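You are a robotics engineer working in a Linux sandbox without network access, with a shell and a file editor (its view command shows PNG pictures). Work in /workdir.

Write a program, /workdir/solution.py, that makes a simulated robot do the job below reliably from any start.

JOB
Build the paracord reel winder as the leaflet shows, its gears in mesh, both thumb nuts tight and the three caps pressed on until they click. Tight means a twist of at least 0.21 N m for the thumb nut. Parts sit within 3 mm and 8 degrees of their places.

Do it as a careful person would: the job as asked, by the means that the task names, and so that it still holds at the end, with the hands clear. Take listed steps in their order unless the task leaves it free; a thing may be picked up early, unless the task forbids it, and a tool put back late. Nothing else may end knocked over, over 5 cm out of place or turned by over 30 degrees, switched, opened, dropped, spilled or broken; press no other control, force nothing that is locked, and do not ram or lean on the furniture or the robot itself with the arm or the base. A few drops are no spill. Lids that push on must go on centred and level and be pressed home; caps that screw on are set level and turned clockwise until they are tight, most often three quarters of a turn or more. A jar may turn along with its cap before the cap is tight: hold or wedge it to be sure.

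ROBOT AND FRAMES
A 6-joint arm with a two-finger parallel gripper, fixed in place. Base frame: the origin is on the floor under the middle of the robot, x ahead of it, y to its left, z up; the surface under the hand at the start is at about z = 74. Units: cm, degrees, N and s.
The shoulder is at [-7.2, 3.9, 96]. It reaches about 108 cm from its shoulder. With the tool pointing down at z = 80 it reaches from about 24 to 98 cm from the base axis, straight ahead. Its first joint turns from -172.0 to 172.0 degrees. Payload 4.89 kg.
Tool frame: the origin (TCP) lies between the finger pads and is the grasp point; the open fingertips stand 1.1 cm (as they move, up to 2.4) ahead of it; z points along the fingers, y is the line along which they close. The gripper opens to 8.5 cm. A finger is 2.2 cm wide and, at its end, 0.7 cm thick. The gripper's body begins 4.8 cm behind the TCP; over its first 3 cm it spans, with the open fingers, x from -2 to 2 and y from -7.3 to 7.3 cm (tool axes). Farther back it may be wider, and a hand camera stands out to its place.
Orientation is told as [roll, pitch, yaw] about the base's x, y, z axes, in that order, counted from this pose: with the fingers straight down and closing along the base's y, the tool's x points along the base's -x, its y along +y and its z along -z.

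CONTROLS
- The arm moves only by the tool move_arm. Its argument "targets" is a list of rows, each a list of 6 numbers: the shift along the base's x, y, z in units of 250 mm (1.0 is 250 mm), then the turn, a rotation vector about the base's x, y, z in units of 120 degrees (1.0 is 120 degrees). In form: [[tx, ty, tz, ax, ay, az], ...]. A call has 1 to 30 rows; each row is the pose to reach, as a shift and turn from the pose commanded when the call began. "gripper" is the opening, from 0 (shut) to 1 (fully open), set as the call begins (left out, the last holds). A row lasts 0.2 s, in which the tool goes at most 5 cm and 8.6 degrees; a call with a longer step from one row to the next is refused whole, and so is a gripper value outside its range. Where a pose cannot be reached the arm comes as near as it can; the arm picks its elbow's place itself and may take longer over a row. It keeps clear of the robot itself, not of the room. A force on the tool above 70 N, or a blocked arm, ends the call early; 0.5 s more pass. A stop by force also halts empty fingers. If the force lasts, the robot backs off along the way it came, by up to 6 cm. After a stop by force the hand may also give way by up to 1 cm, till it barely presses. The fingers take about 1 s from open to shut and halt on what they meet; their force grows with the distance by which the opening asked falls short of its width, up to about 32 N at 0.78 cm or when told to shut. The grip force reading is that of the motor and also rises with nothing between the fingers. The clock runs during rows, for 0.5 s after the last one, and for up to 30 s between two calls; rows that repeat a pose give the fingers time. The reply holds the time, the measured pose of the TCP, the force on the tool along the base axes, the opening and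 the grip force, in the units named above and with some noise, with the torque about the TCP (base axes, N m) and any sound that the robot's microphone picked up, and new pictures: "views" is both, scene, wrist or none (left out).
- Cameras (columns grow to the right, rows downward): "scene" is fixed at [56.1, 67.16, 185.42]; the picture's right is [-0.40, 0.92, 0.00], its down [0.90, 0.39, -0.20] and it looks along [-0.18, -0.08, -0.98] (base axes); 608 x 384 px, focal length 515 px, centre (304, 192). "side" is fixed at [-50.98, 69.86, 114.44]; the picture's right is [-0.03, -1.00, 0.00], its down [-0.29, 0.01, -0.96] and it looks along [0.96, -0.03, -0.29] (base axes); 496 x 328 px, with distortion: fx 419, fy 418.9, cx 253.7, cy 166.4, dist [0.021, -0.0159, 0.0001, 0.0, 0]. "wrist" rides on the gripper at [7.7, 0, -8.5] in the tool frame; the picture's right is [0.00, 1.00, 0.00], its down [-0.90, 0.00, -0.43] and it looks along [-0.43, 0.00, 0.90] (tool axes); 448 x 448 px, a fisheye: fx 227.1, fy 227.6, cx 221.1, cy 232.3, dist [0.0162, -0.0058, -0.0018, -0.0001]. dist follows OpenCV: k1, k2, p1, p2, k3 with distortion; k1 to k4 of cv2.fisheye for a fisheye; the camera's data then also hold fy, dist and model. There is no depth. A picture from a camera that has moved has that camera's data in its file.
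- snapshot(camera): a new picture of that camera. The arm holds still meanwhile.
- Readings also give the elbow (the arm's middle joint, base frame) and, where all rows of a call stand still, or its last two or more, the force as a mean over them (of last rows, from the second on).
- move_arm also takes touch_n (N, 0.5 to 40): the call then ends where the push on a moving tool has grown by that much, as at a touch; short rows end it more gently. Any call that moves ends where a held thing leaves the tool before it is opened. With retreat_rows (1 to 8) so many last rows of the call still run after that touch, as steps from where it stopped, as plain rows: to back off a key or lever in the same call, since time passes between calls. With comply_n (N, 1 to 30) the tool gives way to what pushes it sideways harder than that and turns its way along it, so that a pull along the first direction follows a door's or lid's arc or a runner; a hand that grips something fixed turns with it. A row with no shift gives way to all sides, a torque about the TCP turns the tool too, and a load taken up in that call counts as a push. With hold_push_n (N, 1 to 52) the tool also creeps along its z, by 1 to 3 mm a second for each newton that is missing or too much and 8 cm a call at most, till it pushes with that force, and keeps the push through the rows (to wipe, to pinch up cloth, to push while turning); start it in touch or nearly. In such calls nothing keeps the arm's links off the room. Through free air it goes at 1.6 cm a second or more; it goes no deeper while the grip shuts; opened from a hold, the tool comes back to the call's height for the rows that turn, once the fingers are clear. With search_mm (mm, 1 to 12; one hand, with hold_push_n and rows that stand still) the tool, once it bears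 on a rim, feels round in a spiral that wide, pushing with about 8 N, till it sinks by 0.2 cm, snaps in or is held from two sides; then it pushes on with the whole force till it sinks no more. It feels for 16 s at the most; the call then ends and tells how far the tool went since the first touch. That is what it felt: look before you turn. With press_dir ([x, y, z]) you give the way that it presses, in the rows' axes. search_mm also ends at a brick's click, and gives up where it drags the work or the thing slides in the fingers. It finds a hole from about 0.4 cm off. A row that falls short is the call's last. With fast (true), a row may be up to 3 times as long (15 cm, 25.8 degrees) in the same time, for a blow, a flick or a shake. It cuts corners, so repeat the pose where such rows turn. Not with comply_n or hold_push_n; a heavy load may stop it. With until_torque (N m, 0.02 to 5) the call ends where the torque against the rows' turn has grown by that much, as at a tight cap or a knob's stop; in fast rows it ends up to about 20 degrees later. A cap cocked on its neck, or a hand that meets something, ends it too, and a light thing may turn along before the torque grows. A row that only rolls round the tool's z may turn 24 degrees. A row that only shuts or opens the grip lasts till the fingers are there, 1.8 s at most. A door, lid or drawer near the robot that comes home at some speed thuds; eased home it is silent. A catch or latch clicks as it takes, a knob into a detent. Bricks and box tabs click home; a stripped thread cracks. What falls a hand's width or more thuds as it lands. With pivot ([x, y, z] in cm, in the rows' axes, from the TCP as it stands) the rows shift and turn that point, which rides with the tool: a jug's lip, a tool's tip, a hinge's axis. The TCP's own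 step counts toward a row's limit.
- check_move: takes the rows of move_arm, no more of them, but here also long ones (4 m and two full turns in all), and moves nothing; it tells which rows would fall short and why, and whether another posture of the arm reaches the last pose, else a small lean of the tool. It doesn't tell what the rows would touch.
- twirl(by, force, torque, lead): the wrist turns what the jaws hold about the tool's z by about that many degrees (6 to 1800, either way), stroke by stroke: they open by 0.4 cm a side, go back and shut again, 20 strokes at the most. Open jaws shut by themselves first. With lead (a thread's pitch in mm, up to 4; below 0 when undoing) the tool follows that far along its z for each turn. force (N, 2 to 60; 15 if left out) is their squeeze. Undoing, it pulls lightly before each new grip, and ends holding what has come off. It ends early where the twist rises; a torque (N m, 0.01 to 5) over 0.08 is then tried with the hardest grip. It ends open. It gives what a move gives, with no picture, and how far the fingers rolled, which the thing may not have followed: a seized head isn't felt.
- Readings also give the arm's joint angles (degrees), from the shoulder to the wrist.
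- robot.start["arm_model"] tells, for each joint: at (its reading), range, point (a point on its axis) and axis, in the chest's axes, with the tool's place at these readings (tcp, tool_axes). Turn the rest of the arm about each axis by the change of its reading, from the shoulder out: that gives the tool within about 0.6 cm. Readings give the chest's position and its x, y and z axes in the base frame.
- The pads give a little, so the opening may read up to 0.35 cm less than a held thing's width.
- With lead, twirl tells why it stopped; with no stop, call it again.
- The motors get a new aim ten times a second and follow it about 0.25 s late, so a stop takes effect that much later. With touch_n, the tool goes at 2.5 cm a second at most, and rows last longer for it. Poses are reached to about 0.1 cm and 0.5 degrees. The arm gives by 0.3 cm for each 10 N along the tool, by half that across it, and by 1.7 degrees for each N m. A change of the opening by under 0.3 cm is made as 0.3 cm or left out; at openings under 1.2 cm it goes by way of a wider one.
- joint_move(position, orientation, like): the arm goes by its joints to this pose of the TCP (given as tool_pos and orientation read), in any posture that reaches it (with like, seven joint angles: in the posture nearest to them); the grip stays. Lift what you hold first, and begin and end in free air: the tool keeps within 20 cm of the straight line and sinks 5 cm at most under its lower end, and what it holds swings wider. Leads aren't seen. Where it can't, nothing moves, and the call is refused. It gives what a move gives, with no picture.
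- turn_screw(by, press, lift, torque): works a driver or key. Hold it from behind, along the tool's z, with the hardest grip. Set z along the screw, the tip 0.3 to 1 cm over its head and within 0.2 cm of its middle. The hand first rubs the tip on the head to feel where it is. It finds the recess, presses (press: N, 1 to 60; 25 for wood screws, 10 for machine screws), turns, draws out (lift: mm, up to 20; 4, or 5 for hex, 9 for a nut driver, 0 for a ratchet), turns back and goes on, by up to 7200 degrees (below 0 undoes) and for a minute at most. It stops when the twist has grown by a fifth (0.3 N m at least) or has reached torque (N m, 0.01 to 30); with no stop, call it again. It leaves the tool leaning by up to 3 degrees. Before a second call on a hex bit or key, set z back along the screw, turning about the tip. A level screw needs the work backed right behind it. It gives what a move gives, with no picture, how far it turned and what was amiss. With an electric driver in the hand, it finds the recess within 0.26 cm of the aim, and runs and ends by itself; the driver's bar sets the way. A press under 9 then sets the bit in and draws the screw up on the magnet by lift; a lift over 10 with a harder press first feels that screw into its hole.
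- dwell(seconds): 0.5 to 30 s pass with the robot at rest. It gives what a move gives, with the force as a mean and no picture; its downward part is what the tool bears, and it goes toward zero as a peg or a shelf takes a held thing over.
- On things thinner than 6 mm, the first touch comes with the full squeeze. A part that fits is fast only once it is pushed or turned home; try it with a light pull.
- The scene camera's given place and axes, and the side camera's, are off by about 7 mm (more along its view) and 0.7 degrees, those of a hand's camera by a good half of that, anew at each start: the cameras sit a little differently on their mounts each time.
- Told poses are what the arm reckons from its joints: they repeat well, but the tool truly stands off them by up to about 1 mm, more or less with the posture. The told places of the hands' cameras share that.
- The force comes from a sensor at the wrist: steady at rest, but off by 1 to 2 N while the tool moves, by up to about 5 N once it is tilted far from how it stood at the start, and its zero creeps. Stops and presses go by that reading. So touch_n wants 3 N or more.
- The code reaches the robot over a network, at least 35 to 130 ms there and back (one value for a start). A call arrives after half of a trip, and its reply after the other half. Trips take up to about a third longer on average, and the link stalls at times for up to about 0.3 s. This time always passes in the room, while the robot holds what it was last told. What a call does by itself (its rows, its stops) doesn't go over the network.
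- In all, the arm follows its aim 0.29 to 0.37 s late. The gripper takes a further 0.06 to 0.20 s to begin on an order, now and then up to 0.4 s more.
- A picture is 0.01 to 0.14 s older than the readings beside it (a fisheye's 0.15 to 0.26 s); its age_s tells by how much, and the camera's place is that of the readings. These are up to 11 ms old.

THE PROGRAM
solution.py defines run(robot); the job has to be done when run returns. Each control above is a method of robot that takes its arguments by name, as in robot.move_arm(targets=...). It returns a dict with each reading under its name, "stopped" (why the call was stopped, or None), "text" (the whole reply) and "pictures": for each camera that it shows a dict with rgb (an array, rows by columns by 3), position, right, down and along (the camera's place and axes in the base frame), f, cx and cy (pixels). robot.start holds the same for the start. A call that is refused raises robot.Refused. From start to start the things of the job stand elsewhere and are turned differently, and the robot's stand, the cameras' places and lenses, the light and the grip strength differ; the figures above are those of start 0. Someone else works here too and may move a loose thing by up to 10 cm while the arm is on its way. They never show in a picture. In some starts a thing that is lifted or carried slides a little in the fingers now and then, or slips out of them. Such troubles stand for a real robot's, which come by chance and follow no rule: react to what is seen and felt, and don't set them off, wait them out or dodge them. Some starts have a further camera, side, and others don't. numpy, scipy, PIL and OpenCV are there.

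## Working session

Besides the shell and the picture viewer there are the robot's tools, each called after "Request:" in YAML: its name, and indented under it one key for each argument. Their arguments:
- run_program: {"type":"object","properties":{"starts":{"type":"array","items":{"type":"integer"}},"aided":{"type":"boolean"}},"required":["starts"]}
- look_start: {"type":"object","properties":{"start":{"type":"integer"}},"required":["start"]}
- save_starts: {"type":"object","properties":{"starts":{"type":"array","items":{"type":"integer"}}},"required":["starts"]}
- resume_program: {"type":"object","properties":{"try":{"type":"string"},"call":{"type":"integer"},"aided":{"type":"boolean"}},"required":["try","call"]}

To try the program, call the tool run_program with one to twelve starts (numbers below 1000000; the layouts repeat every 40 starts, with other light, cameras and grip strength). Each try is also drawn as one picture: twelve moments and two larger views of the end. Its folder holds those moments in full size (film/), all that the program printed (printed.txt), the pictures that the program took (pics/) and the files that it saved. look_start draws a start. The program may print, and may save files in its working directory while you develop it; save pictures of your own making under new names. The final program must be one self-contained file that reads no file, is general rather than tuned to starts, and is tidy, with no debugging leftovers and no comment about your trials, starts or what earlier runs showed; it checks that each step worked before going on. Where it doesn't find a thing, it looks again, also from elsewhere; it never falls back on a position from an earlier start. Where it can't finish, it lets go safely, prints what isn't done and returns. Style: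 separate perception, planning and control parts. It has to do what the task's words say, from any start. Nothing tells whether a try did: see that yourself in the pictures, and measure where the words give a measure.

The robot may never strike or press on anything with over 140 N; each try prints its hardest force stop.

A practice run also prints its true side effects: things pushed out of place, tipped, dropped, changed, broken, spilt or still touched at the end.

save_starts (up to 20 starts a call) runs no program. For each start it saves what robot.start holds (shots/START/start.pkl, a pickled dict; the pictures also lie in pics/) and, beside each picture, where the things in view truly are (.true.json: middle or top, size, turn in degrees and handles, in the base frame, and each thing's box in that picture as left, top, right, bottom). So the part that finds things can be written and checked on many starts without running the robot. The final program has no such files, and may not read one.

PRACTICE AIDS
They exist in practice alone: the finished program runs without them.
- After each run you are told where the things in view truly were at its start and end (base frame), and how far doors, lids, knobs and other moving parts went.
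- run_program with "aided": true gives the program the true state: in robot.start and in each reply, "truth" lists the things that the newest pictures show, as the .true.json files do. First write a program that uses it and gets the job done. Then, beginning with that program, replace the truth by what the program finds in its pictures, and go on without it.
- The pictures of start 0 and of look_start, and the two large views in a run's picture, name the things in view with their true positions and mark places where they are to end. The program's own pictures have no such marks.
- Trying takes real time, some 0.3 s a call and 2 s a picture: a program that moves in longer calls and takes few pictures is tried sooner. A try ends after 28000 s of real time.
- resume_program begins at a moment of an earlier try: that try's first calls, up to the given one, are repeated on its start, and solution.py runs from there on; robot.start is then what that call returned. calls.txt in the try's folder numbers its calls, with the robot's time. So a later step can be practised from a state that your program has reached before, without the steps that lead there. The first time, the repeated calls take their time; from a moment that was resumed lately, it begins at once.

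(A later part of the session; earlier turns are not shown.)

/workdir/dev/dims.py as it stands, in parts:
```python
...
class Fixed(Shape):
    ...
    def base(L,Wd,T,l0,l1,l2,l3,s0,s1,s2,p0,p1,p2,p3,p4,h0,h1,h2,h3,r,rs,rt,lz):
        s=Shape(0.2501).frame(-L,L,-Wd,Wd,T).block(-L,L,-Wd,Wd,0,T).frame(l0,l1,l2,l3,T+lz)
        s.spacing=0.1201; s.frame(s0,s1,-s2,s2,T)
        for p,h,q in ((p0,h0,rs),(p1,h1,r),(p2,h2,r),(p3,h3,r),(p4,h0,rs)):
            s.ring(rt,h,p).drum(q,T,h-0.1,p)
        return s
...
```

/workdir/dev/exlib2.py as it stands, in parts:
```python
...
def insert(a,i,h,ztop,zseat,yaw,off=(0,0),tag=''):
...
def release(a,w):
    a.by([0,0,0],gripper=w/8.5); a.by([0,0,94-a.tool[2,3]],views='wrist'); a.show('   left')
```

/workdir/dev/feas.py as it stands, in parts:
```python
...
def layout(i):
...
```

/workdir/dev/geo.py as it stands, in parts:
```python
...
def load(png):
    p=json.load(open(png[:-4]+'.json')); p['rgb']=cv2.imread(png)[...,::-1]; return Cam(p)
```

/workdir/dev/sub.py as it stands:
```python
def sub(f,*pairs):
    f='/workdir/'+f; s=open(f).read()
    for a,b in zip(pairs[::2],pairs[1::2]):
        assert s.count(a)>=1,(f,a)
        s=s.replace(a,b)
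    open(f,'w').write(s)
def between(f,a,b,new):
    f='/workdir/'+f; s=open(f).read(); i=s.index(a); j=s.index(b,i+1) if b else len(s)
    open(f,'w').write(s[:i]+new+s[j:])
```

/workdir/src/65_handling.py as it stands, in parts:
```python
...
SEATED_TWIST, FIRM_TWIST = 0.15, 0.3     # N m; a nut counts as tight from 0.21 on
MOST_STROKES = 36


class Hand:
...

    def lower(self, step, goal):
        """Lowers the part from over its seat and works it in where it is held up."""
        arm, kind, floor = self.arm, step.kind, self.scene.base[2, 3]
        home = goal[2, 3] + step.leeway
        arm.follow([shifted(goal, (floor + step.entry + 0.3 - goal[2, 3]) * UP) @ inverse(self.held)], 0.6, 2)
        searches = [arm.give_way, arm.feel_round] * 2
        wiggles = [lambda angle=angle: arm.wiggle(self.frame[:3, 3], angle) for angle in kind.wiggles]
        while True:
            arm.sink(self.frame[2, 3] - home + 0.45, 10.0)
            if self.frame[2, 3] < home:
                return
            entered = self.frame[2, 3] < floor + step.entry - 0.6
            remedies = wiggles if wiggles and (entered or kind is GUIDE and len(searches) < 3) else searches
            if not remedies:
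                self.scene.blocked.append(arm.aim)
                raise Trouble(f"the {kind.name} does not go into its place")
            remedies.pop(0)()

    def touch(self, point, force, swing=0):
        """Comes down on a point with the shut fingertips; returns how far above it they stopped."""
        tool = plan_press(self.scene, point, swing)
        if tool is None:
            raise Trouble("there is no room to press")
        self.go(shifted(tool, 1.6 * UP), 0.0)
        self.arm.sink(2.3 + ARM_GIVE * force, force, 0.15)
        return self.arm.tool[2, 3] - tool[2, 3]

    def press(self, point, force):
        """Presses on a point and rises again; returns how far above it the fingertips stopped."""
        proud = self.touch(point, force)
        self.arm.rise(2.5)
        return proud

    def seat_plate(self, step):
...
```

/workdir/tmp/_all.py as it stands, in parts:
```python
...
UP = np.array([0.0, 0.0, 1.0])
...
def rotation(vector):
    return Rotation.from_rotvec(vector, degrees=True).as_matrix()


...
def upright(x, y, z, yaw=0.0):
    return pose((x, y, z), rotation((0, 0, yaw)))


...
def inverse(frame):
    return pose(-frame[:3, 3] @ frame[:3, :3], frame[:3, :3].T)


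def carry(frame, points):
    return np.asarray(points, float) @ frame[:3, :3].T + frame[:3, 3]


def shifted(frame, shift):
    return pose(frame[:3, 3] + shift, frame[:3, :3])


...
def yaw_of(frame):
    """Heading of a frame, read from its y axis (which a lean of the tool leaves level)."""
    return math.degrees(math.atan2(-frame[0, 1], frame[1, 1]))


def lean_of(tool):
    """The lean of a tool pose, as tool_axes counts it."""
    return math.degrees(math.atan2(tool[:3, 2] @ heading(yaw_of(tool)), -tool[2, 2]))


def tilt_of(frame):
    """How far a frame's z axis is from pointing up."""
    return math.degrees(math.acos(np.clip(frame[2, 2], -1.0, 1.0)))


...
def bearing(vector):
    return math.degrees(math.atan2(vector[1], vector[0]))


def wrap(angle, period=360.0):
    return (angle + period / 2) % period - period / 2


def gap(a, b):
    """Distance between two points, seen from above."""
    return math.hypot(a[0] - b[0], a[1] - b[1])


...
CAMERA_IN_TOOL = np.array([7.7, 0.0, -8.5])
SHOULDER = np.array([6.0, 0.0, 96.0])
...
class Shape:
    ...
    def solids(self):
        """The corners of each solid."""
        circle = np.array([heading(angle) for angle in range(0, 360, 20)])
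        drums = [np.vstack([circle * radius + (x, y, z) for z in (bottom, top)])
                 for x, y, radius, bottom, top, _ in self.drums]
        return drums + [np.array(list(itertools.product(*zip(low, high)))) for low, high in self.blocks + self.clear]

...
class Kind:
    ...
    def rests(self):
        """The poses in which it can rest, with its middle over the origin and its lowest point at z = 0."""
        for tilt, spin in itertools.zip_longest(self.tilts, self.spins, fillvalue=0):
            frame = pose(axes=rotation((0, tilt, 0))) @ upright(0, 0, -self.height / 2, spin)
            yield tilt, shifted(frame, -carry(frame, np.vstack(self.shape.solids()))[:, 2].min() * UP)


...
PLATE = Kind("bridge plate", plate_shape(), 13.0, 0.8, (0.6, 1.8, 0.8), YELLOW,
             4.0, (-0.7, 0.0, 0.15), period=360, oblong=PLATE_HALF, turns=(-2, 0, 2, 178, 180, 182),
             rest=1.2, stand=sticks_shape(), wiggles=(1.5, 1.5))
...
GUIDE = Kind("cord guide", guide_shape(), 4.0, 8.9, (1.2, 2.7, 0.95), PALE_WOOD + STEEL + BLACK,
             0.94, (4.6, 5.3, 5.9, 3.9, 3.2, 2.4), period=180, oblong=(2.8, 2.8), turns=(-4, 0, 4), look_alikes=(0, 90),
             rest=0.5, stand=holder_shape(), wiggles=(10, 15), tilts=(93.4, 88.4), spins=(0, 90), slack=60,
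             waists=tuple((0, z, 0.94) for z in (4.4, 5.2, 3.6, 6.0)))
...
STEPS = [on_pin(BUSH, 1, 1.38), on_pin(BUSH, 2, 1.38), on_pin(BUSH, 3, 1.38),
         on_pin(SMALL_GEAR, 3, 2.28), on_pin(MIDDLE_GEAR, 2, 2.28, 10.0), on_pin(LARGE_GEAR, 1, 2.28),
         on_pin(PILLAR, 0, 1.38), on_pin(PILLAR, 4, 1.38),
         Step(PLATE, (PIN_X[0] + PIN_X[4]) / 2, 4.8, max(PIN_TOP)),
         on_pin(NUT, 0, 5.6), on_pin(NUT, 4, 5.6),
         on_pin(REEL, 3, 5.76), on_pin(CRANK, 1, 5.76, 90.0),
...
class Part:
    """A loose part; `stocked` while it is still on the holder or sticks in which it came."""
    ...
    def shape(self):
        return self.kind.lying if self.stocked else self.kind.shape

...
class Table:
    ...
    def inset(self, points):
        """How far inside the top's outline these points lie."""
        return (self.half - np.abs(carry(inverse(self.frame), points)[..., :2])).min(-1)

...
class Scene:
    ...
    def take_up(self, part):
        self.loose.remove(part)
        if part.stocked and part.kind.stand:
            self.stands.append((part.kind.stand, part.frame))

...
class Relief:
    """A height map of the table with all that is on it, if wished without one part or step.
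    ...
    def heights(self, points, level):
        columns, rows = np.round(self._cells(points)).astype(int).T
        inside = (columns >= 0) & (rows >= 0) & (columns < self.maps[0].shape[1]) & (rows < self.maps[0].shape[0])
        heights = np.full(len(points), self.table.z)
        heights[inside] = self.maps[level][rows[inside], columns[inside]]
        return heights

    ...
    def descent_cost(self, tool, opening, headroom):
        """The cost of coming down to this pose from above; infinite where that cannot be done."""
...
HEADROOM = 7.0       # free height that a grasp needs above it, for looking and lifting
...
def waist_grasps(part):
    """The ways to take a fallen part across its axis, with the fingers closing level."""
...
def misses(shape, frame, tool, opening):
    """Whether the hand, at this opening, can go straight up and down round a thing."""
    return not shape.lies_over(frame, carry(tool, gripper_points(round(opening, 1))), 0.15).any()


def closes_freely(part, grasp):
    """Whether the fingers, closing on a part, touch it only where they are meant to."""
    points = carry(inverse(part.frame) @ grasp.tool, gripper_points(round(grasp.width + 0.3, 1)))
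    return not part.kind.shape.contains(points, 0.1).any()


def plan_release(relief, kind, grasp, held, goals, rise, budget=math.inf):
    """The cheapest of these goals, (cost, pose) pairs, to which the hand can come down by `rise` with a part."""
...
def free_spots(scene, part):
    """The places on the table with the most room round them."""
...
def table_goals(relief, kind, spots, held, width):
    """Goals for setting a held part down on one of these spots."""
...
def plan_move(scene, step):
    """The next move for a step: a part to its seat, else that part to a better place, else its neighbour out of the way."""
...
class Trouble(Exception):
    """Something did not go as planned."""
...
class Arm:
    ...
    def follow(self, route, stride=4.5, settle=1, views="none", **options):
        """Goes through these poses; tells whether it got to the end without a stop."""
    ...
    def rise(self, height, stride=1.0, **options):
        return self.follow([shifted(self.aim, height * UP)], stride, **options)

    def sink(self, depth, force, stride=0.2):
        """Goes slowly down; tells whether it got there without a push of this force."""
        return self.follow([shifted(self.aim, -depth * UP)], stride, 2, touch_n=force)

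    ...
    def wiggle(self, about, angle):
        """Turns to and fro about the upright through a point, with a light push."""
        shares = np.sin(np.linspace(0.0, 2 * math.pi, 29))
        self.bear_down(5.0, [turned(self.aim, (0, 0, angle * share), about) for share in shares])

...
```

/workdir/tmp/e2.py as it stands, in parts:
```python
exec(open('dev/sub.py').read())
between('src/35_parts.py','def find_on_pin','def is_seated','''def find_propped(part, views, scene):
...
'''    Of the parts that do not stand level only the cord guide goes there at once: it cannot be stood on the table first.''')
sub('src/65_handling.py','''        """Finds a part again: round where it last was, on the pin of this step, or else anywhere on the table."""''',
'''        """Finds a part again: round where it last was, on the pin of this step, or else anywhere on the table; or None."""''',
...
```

```bash
cd /workdir && cat dev/sub.py && cat > tmp/e1.py <<'E'
exec(open('dev/sub.py').read())
between('src/65_handling.py','    def lower(self, step, goal):','    def touch(self, point','''    def lower(self, step, goal):
        """Lowers the part from over its seat and works it in where it is held up; the smooth cord guide bears only a light push."""
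        arm, kind = self.arm, step.kind
        entry, home = shifted(goal, (self.scene.base[2, 3] + step.entry - goal[2, 3]) * UP), goal[2, 3] + step.leeway
        arm.follow([shifted(entry, 0.3 * UP) @ inverse(self.held)], 0.6, 2)
        wiggles = [lambda angle=angle: arm.wiggle(self.frame[:3, 3], angle) for angle in kind.wiggles]
        push, searches = (10.0, 0.2), [arm.give_way, arm.feel_round] * 2
        if kind is GUIDE:
            push, searches = (5.0, 0.08), [functools.partial(self.peck, entry, *offset) for offset in PECKS]
        while True:
            arm.sink(self.frame[2, 3] - home + 0.45, *push)
            if self.frame[2, 3] < home:
                return
            entered = self.frame[2, 3] < entry[2, 3] - (0.25 if kind is GUIDE else 0.6)
            remedies = wiggles if wiggles and (entered or not searches) else searches
            if not remedies:
                self.scene.blocked.append(arm.aim)
                raise Trouble(f"the {kind.name} does not go into its place")
            remedies.pop(0)()

    def peck(self, entry, along, across):
        """Lifts the part off the flat rim that holds it up, and brings it over another point near its entry.

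        The height of the rim tells where along the camera's line of sight the part really is.
        """
        arm, frame = self.arm, self.frame
        sight, miss = frame[:3, 3] - carry(arm.tool, CAMERA_IN_TOOL), entry[2, 3] - frame[2, 3]
        if 0.08 < abs(miss) < 0.4:
            self.held = inverse(arm.tool) @ shifted(frame, sight * miss / sight[2])
        arm.rise(0.5)
        arm.follow([shifted(entry, rotation((0, 0, yaw_of(arm.aim))) @ (along, across, 0.3)) @ inverse(self.held)], 0.6, 2)

''')
sub('src/65_handling.py','MOST_STROKES = 36\n','''MOST_STROKES = 36
PECKS = [(along, across) for across in (0.0, 0.15, -0.15) for along in (0.0, 0.14, -0.14, 0.28, -0.28)] + [(0.45, 0), (-0.45, 0), (0, 0)]
''')
E
python3 tmp/e1.py; OMP_NUM_THREADS=1 python3 tmp/c2.py
```

```text
def sub(f,*pairs):
    f='/workdir/'+f; s=open(f).read()
    for a,b in zip(pairs[::2],pairs[1::2]):
        assert s.count(a)>=1,(f,a)
        s=s.replace(a,b)
    open(f,'w').write(s)
def between(f,a,b,new):
    f='/workdir/'+f; s=open(f).read(); i=s.index(a); j=s.index(b,i+1) if b else len(s)
    open(f,'w').write(s[:i]+new+s[j:])
033_start52 small gear [4.176 4.026 2.862] tilt 112 axis 54 leaflet [  0.577 -17.172]
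033_start64 small gear [ 1.91  -5.569  2.006] tilt 133 axis -86 leaflet [ 11.937 -14.706]
033_start2 bridge plate [ -3.525 -13.898   1.002] tilt 17 axis 95 leaflet [ -1.225 -26.052]
033_start43 pillar [-12.429   6.962   0.9  ] tilt 90 axis 95 leaflet [-5.725 -1.599]
033_start11 bush [-10.341  -6.563   0.89 ] tilt 90 axis 33 leaflet [ -7.992 -18.086]
033_start6 crank [-6.869 -9.144  1.595] tilt 90 axis 46 leaflet [10.023 -2.562]
027_start3 bush [2.585 6.563 0.435] tilt 0 axis 0 leaflet [ 9.346 -1.035]
```

View /workdir/tmp/v1.png

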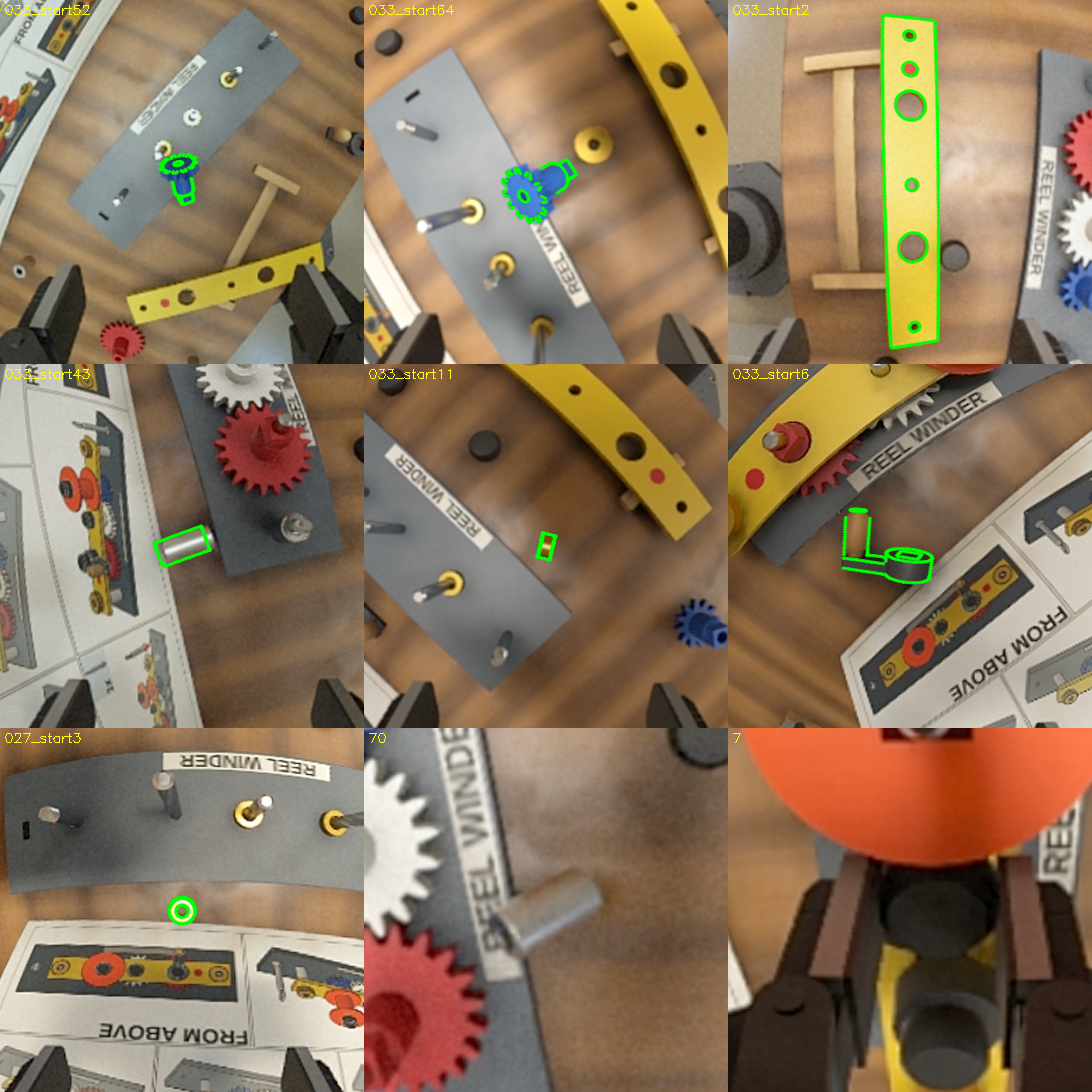

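```bash
cd /workdir && cat dev/feas.py; cat src/30_site.py | sed -n 1,70p
```

```text
import sys,time; sys.path.insert(0,'/workdir/dev')
from lib import *
from col import truth
def layout(i):
    T=truth(i); f=f'/workdir/tmp/lay{i}.pkl'
    b=[t for t in T if t['name']=='winder base'][0]; B=upright(*b['centre'][:2],74,b['yaw']); loose=[true_part(t) for t in T if t['name']!='winder base']
    if not os.path.exists(f):
        sv=V(f'/workdir/shots/{i}/pics/000_scene.png'); all_=Shape()
        for sh,fr in [(BASE.shape,B)]+[(p.kind.shape,p.frame) for p in loose]:
            e=edges_in_view(sh,fr,sv); all_._add(carry(fr,e[:,:3]),e[:,3:6]@fr[:3,:3].T,1.0)
        def place(v,view): view.remount(v); return np.eye(4)
        v,sup=align(all_,[sv],place,(1,1,1,1,1,1),reaches=(14,12,9,7,5,4,3,2,1.5)); sv.remount(v)
        table=find_table([sv],sv.on_level(sv.centre,74))
        L=refine_leaflet(find_leaflet([sv],table),[sv]); print(i,round(sup,2),table.half,carry(inverse(table.frame),L[:3,3])[:2])
        pickle.dump((table.frame,L),open(f,'wb'))
    fr,L=pickle.load(open(f,'rb'))
    sc=Scene(Table(fr,np.array([45.8,28.75]))); sc.leaflet=L; sc.base=B; sc.loose=loose
    return sc
if __name__=='__main__':
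  for i in map(int,sys.argv[1:]):
    sc=layout(i); out=[]; t0=time.time()
    if sc.leaflet is None: print(i,'no leaflet'); continue
    for st in STEPS:
        if st.kind is NUT:
            g=plan_twirl(sc,st); out+=['tw:NONE']*(g is None); sc.built[st]=st.seat; continue
        c=[(plan_fitting(sc,p,st),p) for p in sc.loose if p.kind is st.kind]
        ok=[x for x in c if x[0]]
        if not ok:
            p=c[0][1] if c else None; g=plan_staging(sc,p) if c else None
            if g:
                p.frame=g[1].frame; t=plan_fitting(sc,p,st); out.append(st.kind.name+':staged %.0f/%.1f'%(lean_of(g[0].tool),g[0].cost)+('' if t else ' NONE'))
            else: out.append(st.kind.name+':NONE'+('' if c else '?'))
        else:
            (t,r),p=min(ok,key=lambda x:x[0][0].cost+x[0][1].cost)
            if t.cost+r.cost>6.5 or abs(lean_of(t.tool))>30: out.append('%s:%.0f/%.1f'%(st.kind.name,lean_of(t.tool),t.cost+r.cost))
        if p: sc.loose.remove(p)
        sc.built[st]=st.seat
    print(i,'%.0fs'%(time.time()-t0),' '.join(out),flush=True)
# ----------------------------------------------------------------------------------------------
# Perception: the table and the leaflet
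# ----------------------------------------------------------------------------------------------

TABLE_HEIGHT, TABLE_SIZE = 74.0, np.array([91.6, 57.5])
LEAFLET_WIDTH, LEAFLET_LENGTH, LEAFLET_LEAN = 42.3, 30.2, 28.0


def grid(xs, ys, z=0.0):
    """Points of a level grid, rows along y and columns along x."""
    x, y = np.meshgrid(xs, ys)
    return np.stack([x, y, np.full(x.shape, z)], -1)


def colours_at(views, points, screens=()):
    """The colour of each point in each view, NaN where the view does not show it."""
    colours = np.array([sample(view.colour, view.project(points)) for view in views])
    for colour, view in zip(colours, views):
        colour[~view.shows(points, screens=screens)] = np.nan
    return colours


def mean_seen(values, axis=0):
    """Mean of the values that are not NaN; NaN where there are none."""
    count = np.isfinite(values).sum(axis)
    return np.where(count > 0, np.nansum(values, axis) / np.maximum(count, 1), np.nan)


@dataclass
class Table:
    """The top's middle, with x along it and y away from the robot, and half its length and depth."""
    frame: np.ndarray
    half: np.ndarray

    @property
    def z(self):
        return self.frame[2, 3]

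    @property
    def radius(self):
        return np.linalg.norm(self.half)

    def nearest(self, point):
        """The point of the top, well inside its outline, that is nearest to this one."""
        return carry(self.frame, (*np.clip(carry(inverse(self.frame), point)[:2], 4.0 - self.half, self.half - 4.0), 0.0))

    def inset(self, points):
        """How far inside the top's outline these points lie."""
        return (self.half - np.abs(carry(inverse(self.frame), points)[..., :2])).min(-1)

    def cells(self, step, rim=0.0):
        return carry(self.frame, grid(*(np.arange(rim - half, half - rim, step) for half in self.half)))


def best_rectangle(image, corner, step, half, band):
    """The pose and score of the rectangle along whose sides a level map falls off the most.

    The map's rows run along y and its columns along x, from `corner` in steps of `step`.
    """
    size = len(image)
    middle = np.array(image.shape[::-1]) / 2 - 0.5
    span, reach = np.round(2 * half / step).astype(int), np.round(half / step).astype(int)
    shift, best = max(1, round(band / step)), (0.0, None)
    turn_step = min(3.0, math.degrees(band / half[0]))
    for yaw in np.arange(-90.0, 90.0, turn_step):
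        level = cv2.warpAffine(image, cv2.getRotationMatrix2D(tuple(middle), yaw, 1.0), (size, size), borderValue=np.nan)
        score = np.zeros_like(level)
        for axis, length, distance in ((1, span[1], reach[0]), (0, span[0], reach[1])):
            fall = np.clip(np.nan_to_num(np.roll(level, shift, axis) - np.roll(level, -shift, axis)), -0.25, 0.25)
            fall = cv2.blur(fall, (1, length) if axis else (length, 1), borderType=cv2.BORDER_CONSTANT)
```

```bash
cd /workdir && cat > dev/drops.py <<'E'
# offline: random dropped poses -> does the planner find a move?   drops.py make | drops.py run K N [subset-file]
import sys,time; sys.path.insert(0,'/workdir/dev')
from feas import *
def staged(i,k):
    sc=layout(i); rng=np.random.default_rng(i); start=None
    if sc.leaflet is None: return None,None
    for j,st in enumerate(STEPS[:k+1]):
        c=[p for p in sc.loose if p.kind is st.kind]
        if c: sc.take_up(c[0]); start=c[0].position
        else: start=carry(sc.base,(rng.uniform(5,35),rng.uniform(-22,-8),0))
        if j<k: sc.built[st]=st.seat
    return sc,start
def make(n):
    rng=np.random.default_rng(1); out=[]
    while len(out)<n:
        i,k=int(rng.integers(40)),int(rng.integers(17)); st=STEPS[k]
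        if st.kind is PLATE: continue
        sc,start=staged(i,k)
        if sc is None: continue
        relief=Relief(sc); seat=carry(sc.base,(st.x,0,0)); rests=list(st.kind.rests())
        for _ in range(200):
            at=start+(seat-start)*rng.uniform(0,1)+rng.normal(0,4,3); at[2]=74
            fr=upright(*at,rng.uniform(0,360))@rests[rng.integers(len(rests))][1]
            pts=carry(fr,np.vstack([st.kind.shape.edges[:,:3],*st.kind.shape.solids()]))
            h=relief.heights(pts,0)
            if sc.table.inset(pts).min()>0 and (h.max()<74.01): break
            if np.ptp(h)<0.01 and abs(h[0]-75.35)<0.01: fr=shifted(fr,1.35*UP); break
        else: continue
        out.append((i,k,fr))
    pickle.dump(out,open('/workdir/tmp/drops.pkl','wb'))
def drop(j):
    i,k,fr=pickle.load(open('/workdir/tmp/drops.pkl','rb'))[j]; sc,_=staged(i,k); p=Part(STEPS[k].kind,fr)
    sc.loose=[q for q in sc.loose]+[p]
    return sc,STEPS[k],p,i
if __name__=='__main__':
    if sys.argv[1]=='make': make(400)
    else:
        for j in map(int,sys.argv[2:]):
            sc,st,p,i=drop(j); t=time.time(); m=plan_move(sc,st)
            what='NONE' if m is None else type(m).__name__ if not isinstance(m,Move) else 'fit' if m.to_seat else 'neighbour:'+m.part.kind.name if m.part is not p else 'stage>%.0f'%tilt_of(m.release.frame)
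            print(j,'L%d'%i,p.kind.name.replace(' ','_'),'t%.0f'%tilt_of(p.frame),what,'base',carry(inverse(sc.base),p.middle).round(1),'leaf',carry(inverse(sc.leaflet),p.middle)[:2].round(1),'r%.0f'%gap(p.middle,SHOULDER),'%.0fs'%(time.time()-t),flush=True)
E
export OMP_NUM_THREADS=1; time python3 dev/drops.py make && (timeout 560 python3 dev/drops.py run $(seq 0 2 399) > tmp/d0.txt 2>&1 & timeout 560 python3 dev/drops.py run $(seq 1 2 399) > tmp/d1.txt 2>&1; wait); cat tmp/d0.txt tmp/d1.txt | wc -l;  cat tmp/d0.txt tmp/d1.txt | grep "NONE\|neigh"
```

```text
400
2 L4 large_gear t124 NONE base [-21.9   3.6   1.9] leaf [-23.3  -6.9] r84 4s
18 L0 cord_guide t93 NONE base [34.   7.3  0.6] leaf [31.6 -3.6] r77 1s
20 L11 cord_guide t93 NONE base [20.  -7.   0.6] leaf [ 22.3 -18.3] r61 1s
22 L36 pillar t90 NONE base [10.4 -2.8  2.2] leaf [ 10.9 -10.7] r68 2s
38 L16 bush t90 NONE base [-4.9  6.1  0.9] leaf [-6.4 -1.7] r79 1s
50 L4 large_gear t124 NONE base [-29.3 -11.6   1.9] leaf [-29.7 -22.5] r75 7s
76 L39 cord_guide t93 NONE base [20.5 -3.5  0.6] leaf [ 21.5 -14.1] r67 1s
78 L20 large_gear t124 NONE base [-20.1   1.1   1.9] leaf [-16.9 -11.7] r73 6s
92 L14 small_gear t109 NONE base [33.  -4.9  1.5] leaf [-30.1  -4.9] r65 4s
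118 L17 bush t90 NONE base [-16.4   2.9   0.9] leaf [-13.9  -5.8] r81 1s
140 L17 bush t90 NONE base [ 4.7 -6.3  0.9] leaf [  7.8 -13.6] r70 2s
152 L38 small_gear t109 NONE base [-22.8   7.    1.5] leaf [-23.6   0.3] r93 1s
160 L8 large_gear t124 NONE base [-34.6 -16.1   1.9] leaf [-32.  -27.3] r69 6s
186 L26 bush t90 neighbour:bridge plate base [ -5.2 -20.6   0.9] leaf [ -8.5 -33. ] r55 3s
192 L36 bush t90 neighbour:bridge plate base [-14.3 -12.6   0.9] leaf [-12.  -24.1] r55 3s
206 L36 bush t90 NONE base [1.2 2.4 2.2] leaf [ 1. -7.] r71 1s
216 L23 large_gear t124 NONE base [-31.1 -12.7   1.9] leaf [-27.4 -22.7] r75 7s
222 L33 small_gear t109 NONE base [-9.5 -1.4  2.8] leaf [-21.3  -9.7] r74 1s
226 L10 small_gear t109 neighbour:pillar base [-29.9  -2.6   1.5] leaf [-31.7 -17.8] r76 4s
250 L24 pillar t90 NONE base [-10.   -6.3   0.9] leaf [ -0.1 -15.6] r78 2s
254 L27 bush t90 NONE base [-9.5  0.3  2.2] leaf [-10.6 -10.5] r77 1s
270 L17 large_gear t124 NONE base [-37.1  -8.5   1.9] leaf [-33.8 -18.6] r78 5s
314 L27 large_gear t124 NONE base [-22.3  -8.5   1.9] leaf [-23.3 -19.3] r72 3s
316 L9 large_gear t124 NONE base [-27.3   4.6   1.9] leaf [-25.6  -9.6] r89 3s
334 L1 small_gear t109 NONE base [-14.4   7.4   1.5] leaf [-15.1  -4.4] r78 3s
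344 L2 large_gear t124 NONE base [-31.  -12.    1.9] leaf [-28.6 -22.5] r72 4s
380 L15 small_gear t109 NONE base [-24.8  -1.3   1.5] leaf [-20.1  -6.7] r77 3s
7 L16 cap t180 neighbour:cord guide base [26.4 10.6  0.7] leaf [24.6  5.1] r85 44s
11 L10 cap t90 NONE base [15.1 -6.2  1.2] leaf [ 13.3 -21.4] r63 1s
17 L24 large_gear t124 NONE base [-23.   -5.6   1.9] leaf [-13.2 -15.1] r84 3s
37 L25 bush t0 NONE base [-9.   5.7  0.4] leaf [-14.2  -5.1] r80 5s
75 L30 large_gear t124 NONE base [-24.8   5.4   1.9] leaf [-17.5  -7.9] r77 4s
99 L1 large_gear t124 NONE base [-20.8  -2.2   1.9] leaf [-19.9 -14.9] r69 6s
113 L1 cord_guide t88 NONE base [22.4  6.8  0.9] leaf [21.3  0.9] r81 1s
117 L9 small_gear t109 NONE base [-30.7  -6.4   1.5] leaf [-28.1 -20.9] r79 6s
129 L39 small_gear t109 neighbour:large gear base [-24.3   0.8   1.5] leaf [-23.3  -9.3] r76 4s
145 L15 small_gear t109 NONE base [-15.1  -8.1   1.5] leaf [-11.7 -15.1] r66 6s
155 L15 bush t90 NONE base [-9.7 -1.6  2.2] leaf [-5.3 -9.6] r70 1s
157 L16 cap t0 NONE base [26.4 19.3  0.7] leaf [23.9 13.7] r93 5s
171 L32 bush t90 neighbour:bridge plate base [ 0.  12.   0.9] leaf [  2.9 -21.6] r57 3s
179 L11 crank t0 NONE base [-3.4  6.7  2. ] leaf [-1.1 -4.7] r75 7s
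239 L16 bush t90 NONE base [-5.   0.5  2.2] leaf [-6.  -7.3] r73 1s
243 L31 bush t90 NONE base [-37.5  14.7   0.9] leaf [-37.8   9.5] r95 2s
245 L16 bush t90 neighbour:bush base [-17.4 -13.5   0.9] leaf [-17.4 -22.1] r63 3s
285 L1 cord_guide t88 NONE base [34.5  7.   0.9] leaf [33.3  3.1] r86 1s
289 L9 cord_guide t93 NONE base [26.9  7.9  0.6] leaf [28.1 -1.6] r96 1s
301 L33 large_gear t124 NONE base [-17.3  16.4   1.9] leaf [-30.7   7.3] r93 3s
321 L33 small_gear t109 NONE base [-18.4  -1.9   1.5] leaf [-30.1 -11. ] r78 3s
355 L3 large_gear t124 NONE base [-21.5  -1.9   1.9] leaf [-14.3 -11. ] r73 5s
379 L20 cord_guide t93 NONE base [15.4  3.5  0.6] leaf [18.6 -9.6] r67 1s
391 L34 large_gear t124 NONE base [-37.  -19.    1.9] leaf [-33.6 -25.8] r77 3s
real	0m11.466s
user	0m9.483s
sys	0m1.869s
```

```bash
cd /workdir; cat > dev/dstat.sh <<'E'
#!/bin/bash
cat "$@" | awk '{k=$3" "$4; w=$5; sub(/:.*/,"",w); n[k]++; c[k" "w]++; ws[w]++} END{for(k in n){s=""; for(w in ws) if(c[k" "w]) s=s" "w":"c[k" "w]; print k, n[k], s}; print "zz NONE", ws["NONE"]}' | sort
E
chmod +x dev/dstat.sh; dev/dstat.sh tmp/d0.txt tmp/d1.txt; cat > tmp/w1.py <<'E'
import sys; sys.path.insert(0,'/workdir/dev')
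from drops import *
from collections import Counter
for j in map(int,sys.argv[1:]):
    sc,st,p,i=drop(j); relief=Relief(sc,p); C=Counter(); ok=[]
    spots=free_spots(sc,p)
    for g in waist_grasps(p):
        for play in (2.0,1.0):
            o=g.width+play
            if not closes_freely(p,g): C['closes']+=1
            elif not misses(p.shape,p.frame,g.tool,o): C['misses']+=1
            elif relief.descent_cost(g.tool,o,HEADROOM)==math.inf: C['descent']+=1
            else:
                held=inverse(g.tool)@p.frame; goals=table_goals(relief,p.kind,spots,held,g.width)
                r=plan_release(relief,p.kind,g,held,goals,HEADROOM)
                C['ok' if r else 'release%d'%min(len(goals),1)]+=1; ok.append((round(lean_of(g.tool)),round(wrap(yaw_of(g.tool)-bearing(p.frame[:3,2]))),play))
    print(j,p.kind.name,len(spots),dict(C),sorted(set(ok)))
E
OMP_NUM_THREADS=1 python3 tmp/w1.py 50 160 216 270 344 391 117 226 20 76 18
```

```text
bush t0 29  NONE:1 fit:28
bush t90 40  NONE:8 stage>30:3 stage>40:17 neighbour:4 stage>35:6 stage>90:2
cap t0 25  NONE:1 fit:24
cap t180 33  stage>180:2 neighbour:1 stage>90:30
cap t90 29  NONE:1 stage>20:1 stage>30:16 stage>25:3 stage>90:8
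cord_guide t88 14  stage>93:5 NONE:2 fit:7
cord_guide t93 15  stage>93:5 NONE:5 fit:3 stage>88:2
crank t0 10  NONE:1 fit:9
crank t90 12  stage>15:11 stage>90:1
large_gear t0 9  fit:9
large_gear t124 15  NONE:15
middle_gear t0 11  fit:11
middle_gear t144 13  stage>144:2 stage>54:11
middle_gear t180 5  stage>145:5
pillar t0 24  fit:24
pillar t90 16  NONE:2 stage>90:4 stage>5:10
reel t0 9  fit:9
reel t90 18  stage>20:1 stage>25:13 stage>90:4
small_gear t0 10  fit:10
small_gear t109 10  NONE:8 neighbour:2
thumb_nut t0 20  fit:20
thumb_nut t180 17  stage>90:17
thumb_nut t90 16  stage>10:2 stage>15:9 stage>90:5
zz NONE 44
50 large gear 4 {'misses': 116, 'closes': 424} []
160 large gear 4 {'misses': 116, 'closes': 424} []
216 large gear 4 {'misses': 116, 'closes': 424} []
270 large gear 4 {'misses': 116, 'closes': 424} []
344 large gear 4 {'misses': 116, 'closes': 424} []
391 large gear 4 {'misses': 116, 'closes': 424} []
117 small gear 4 {'descent': 56, 'misses': 52, 'closes': 432} []
226 small gear 4 {'descent': 56, 'misses': 52, 'closes': 432} []
20 cord guide 4 {'closes': 384, 'descent': 1756, 'misses': 20} []
76 cord guide 4 {'closes': 384, 'descent': 1756, 'misses': 20} []
18 cord guide 4 {'closes': 384, 'descent': 1756, 'misses': 20} []
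```

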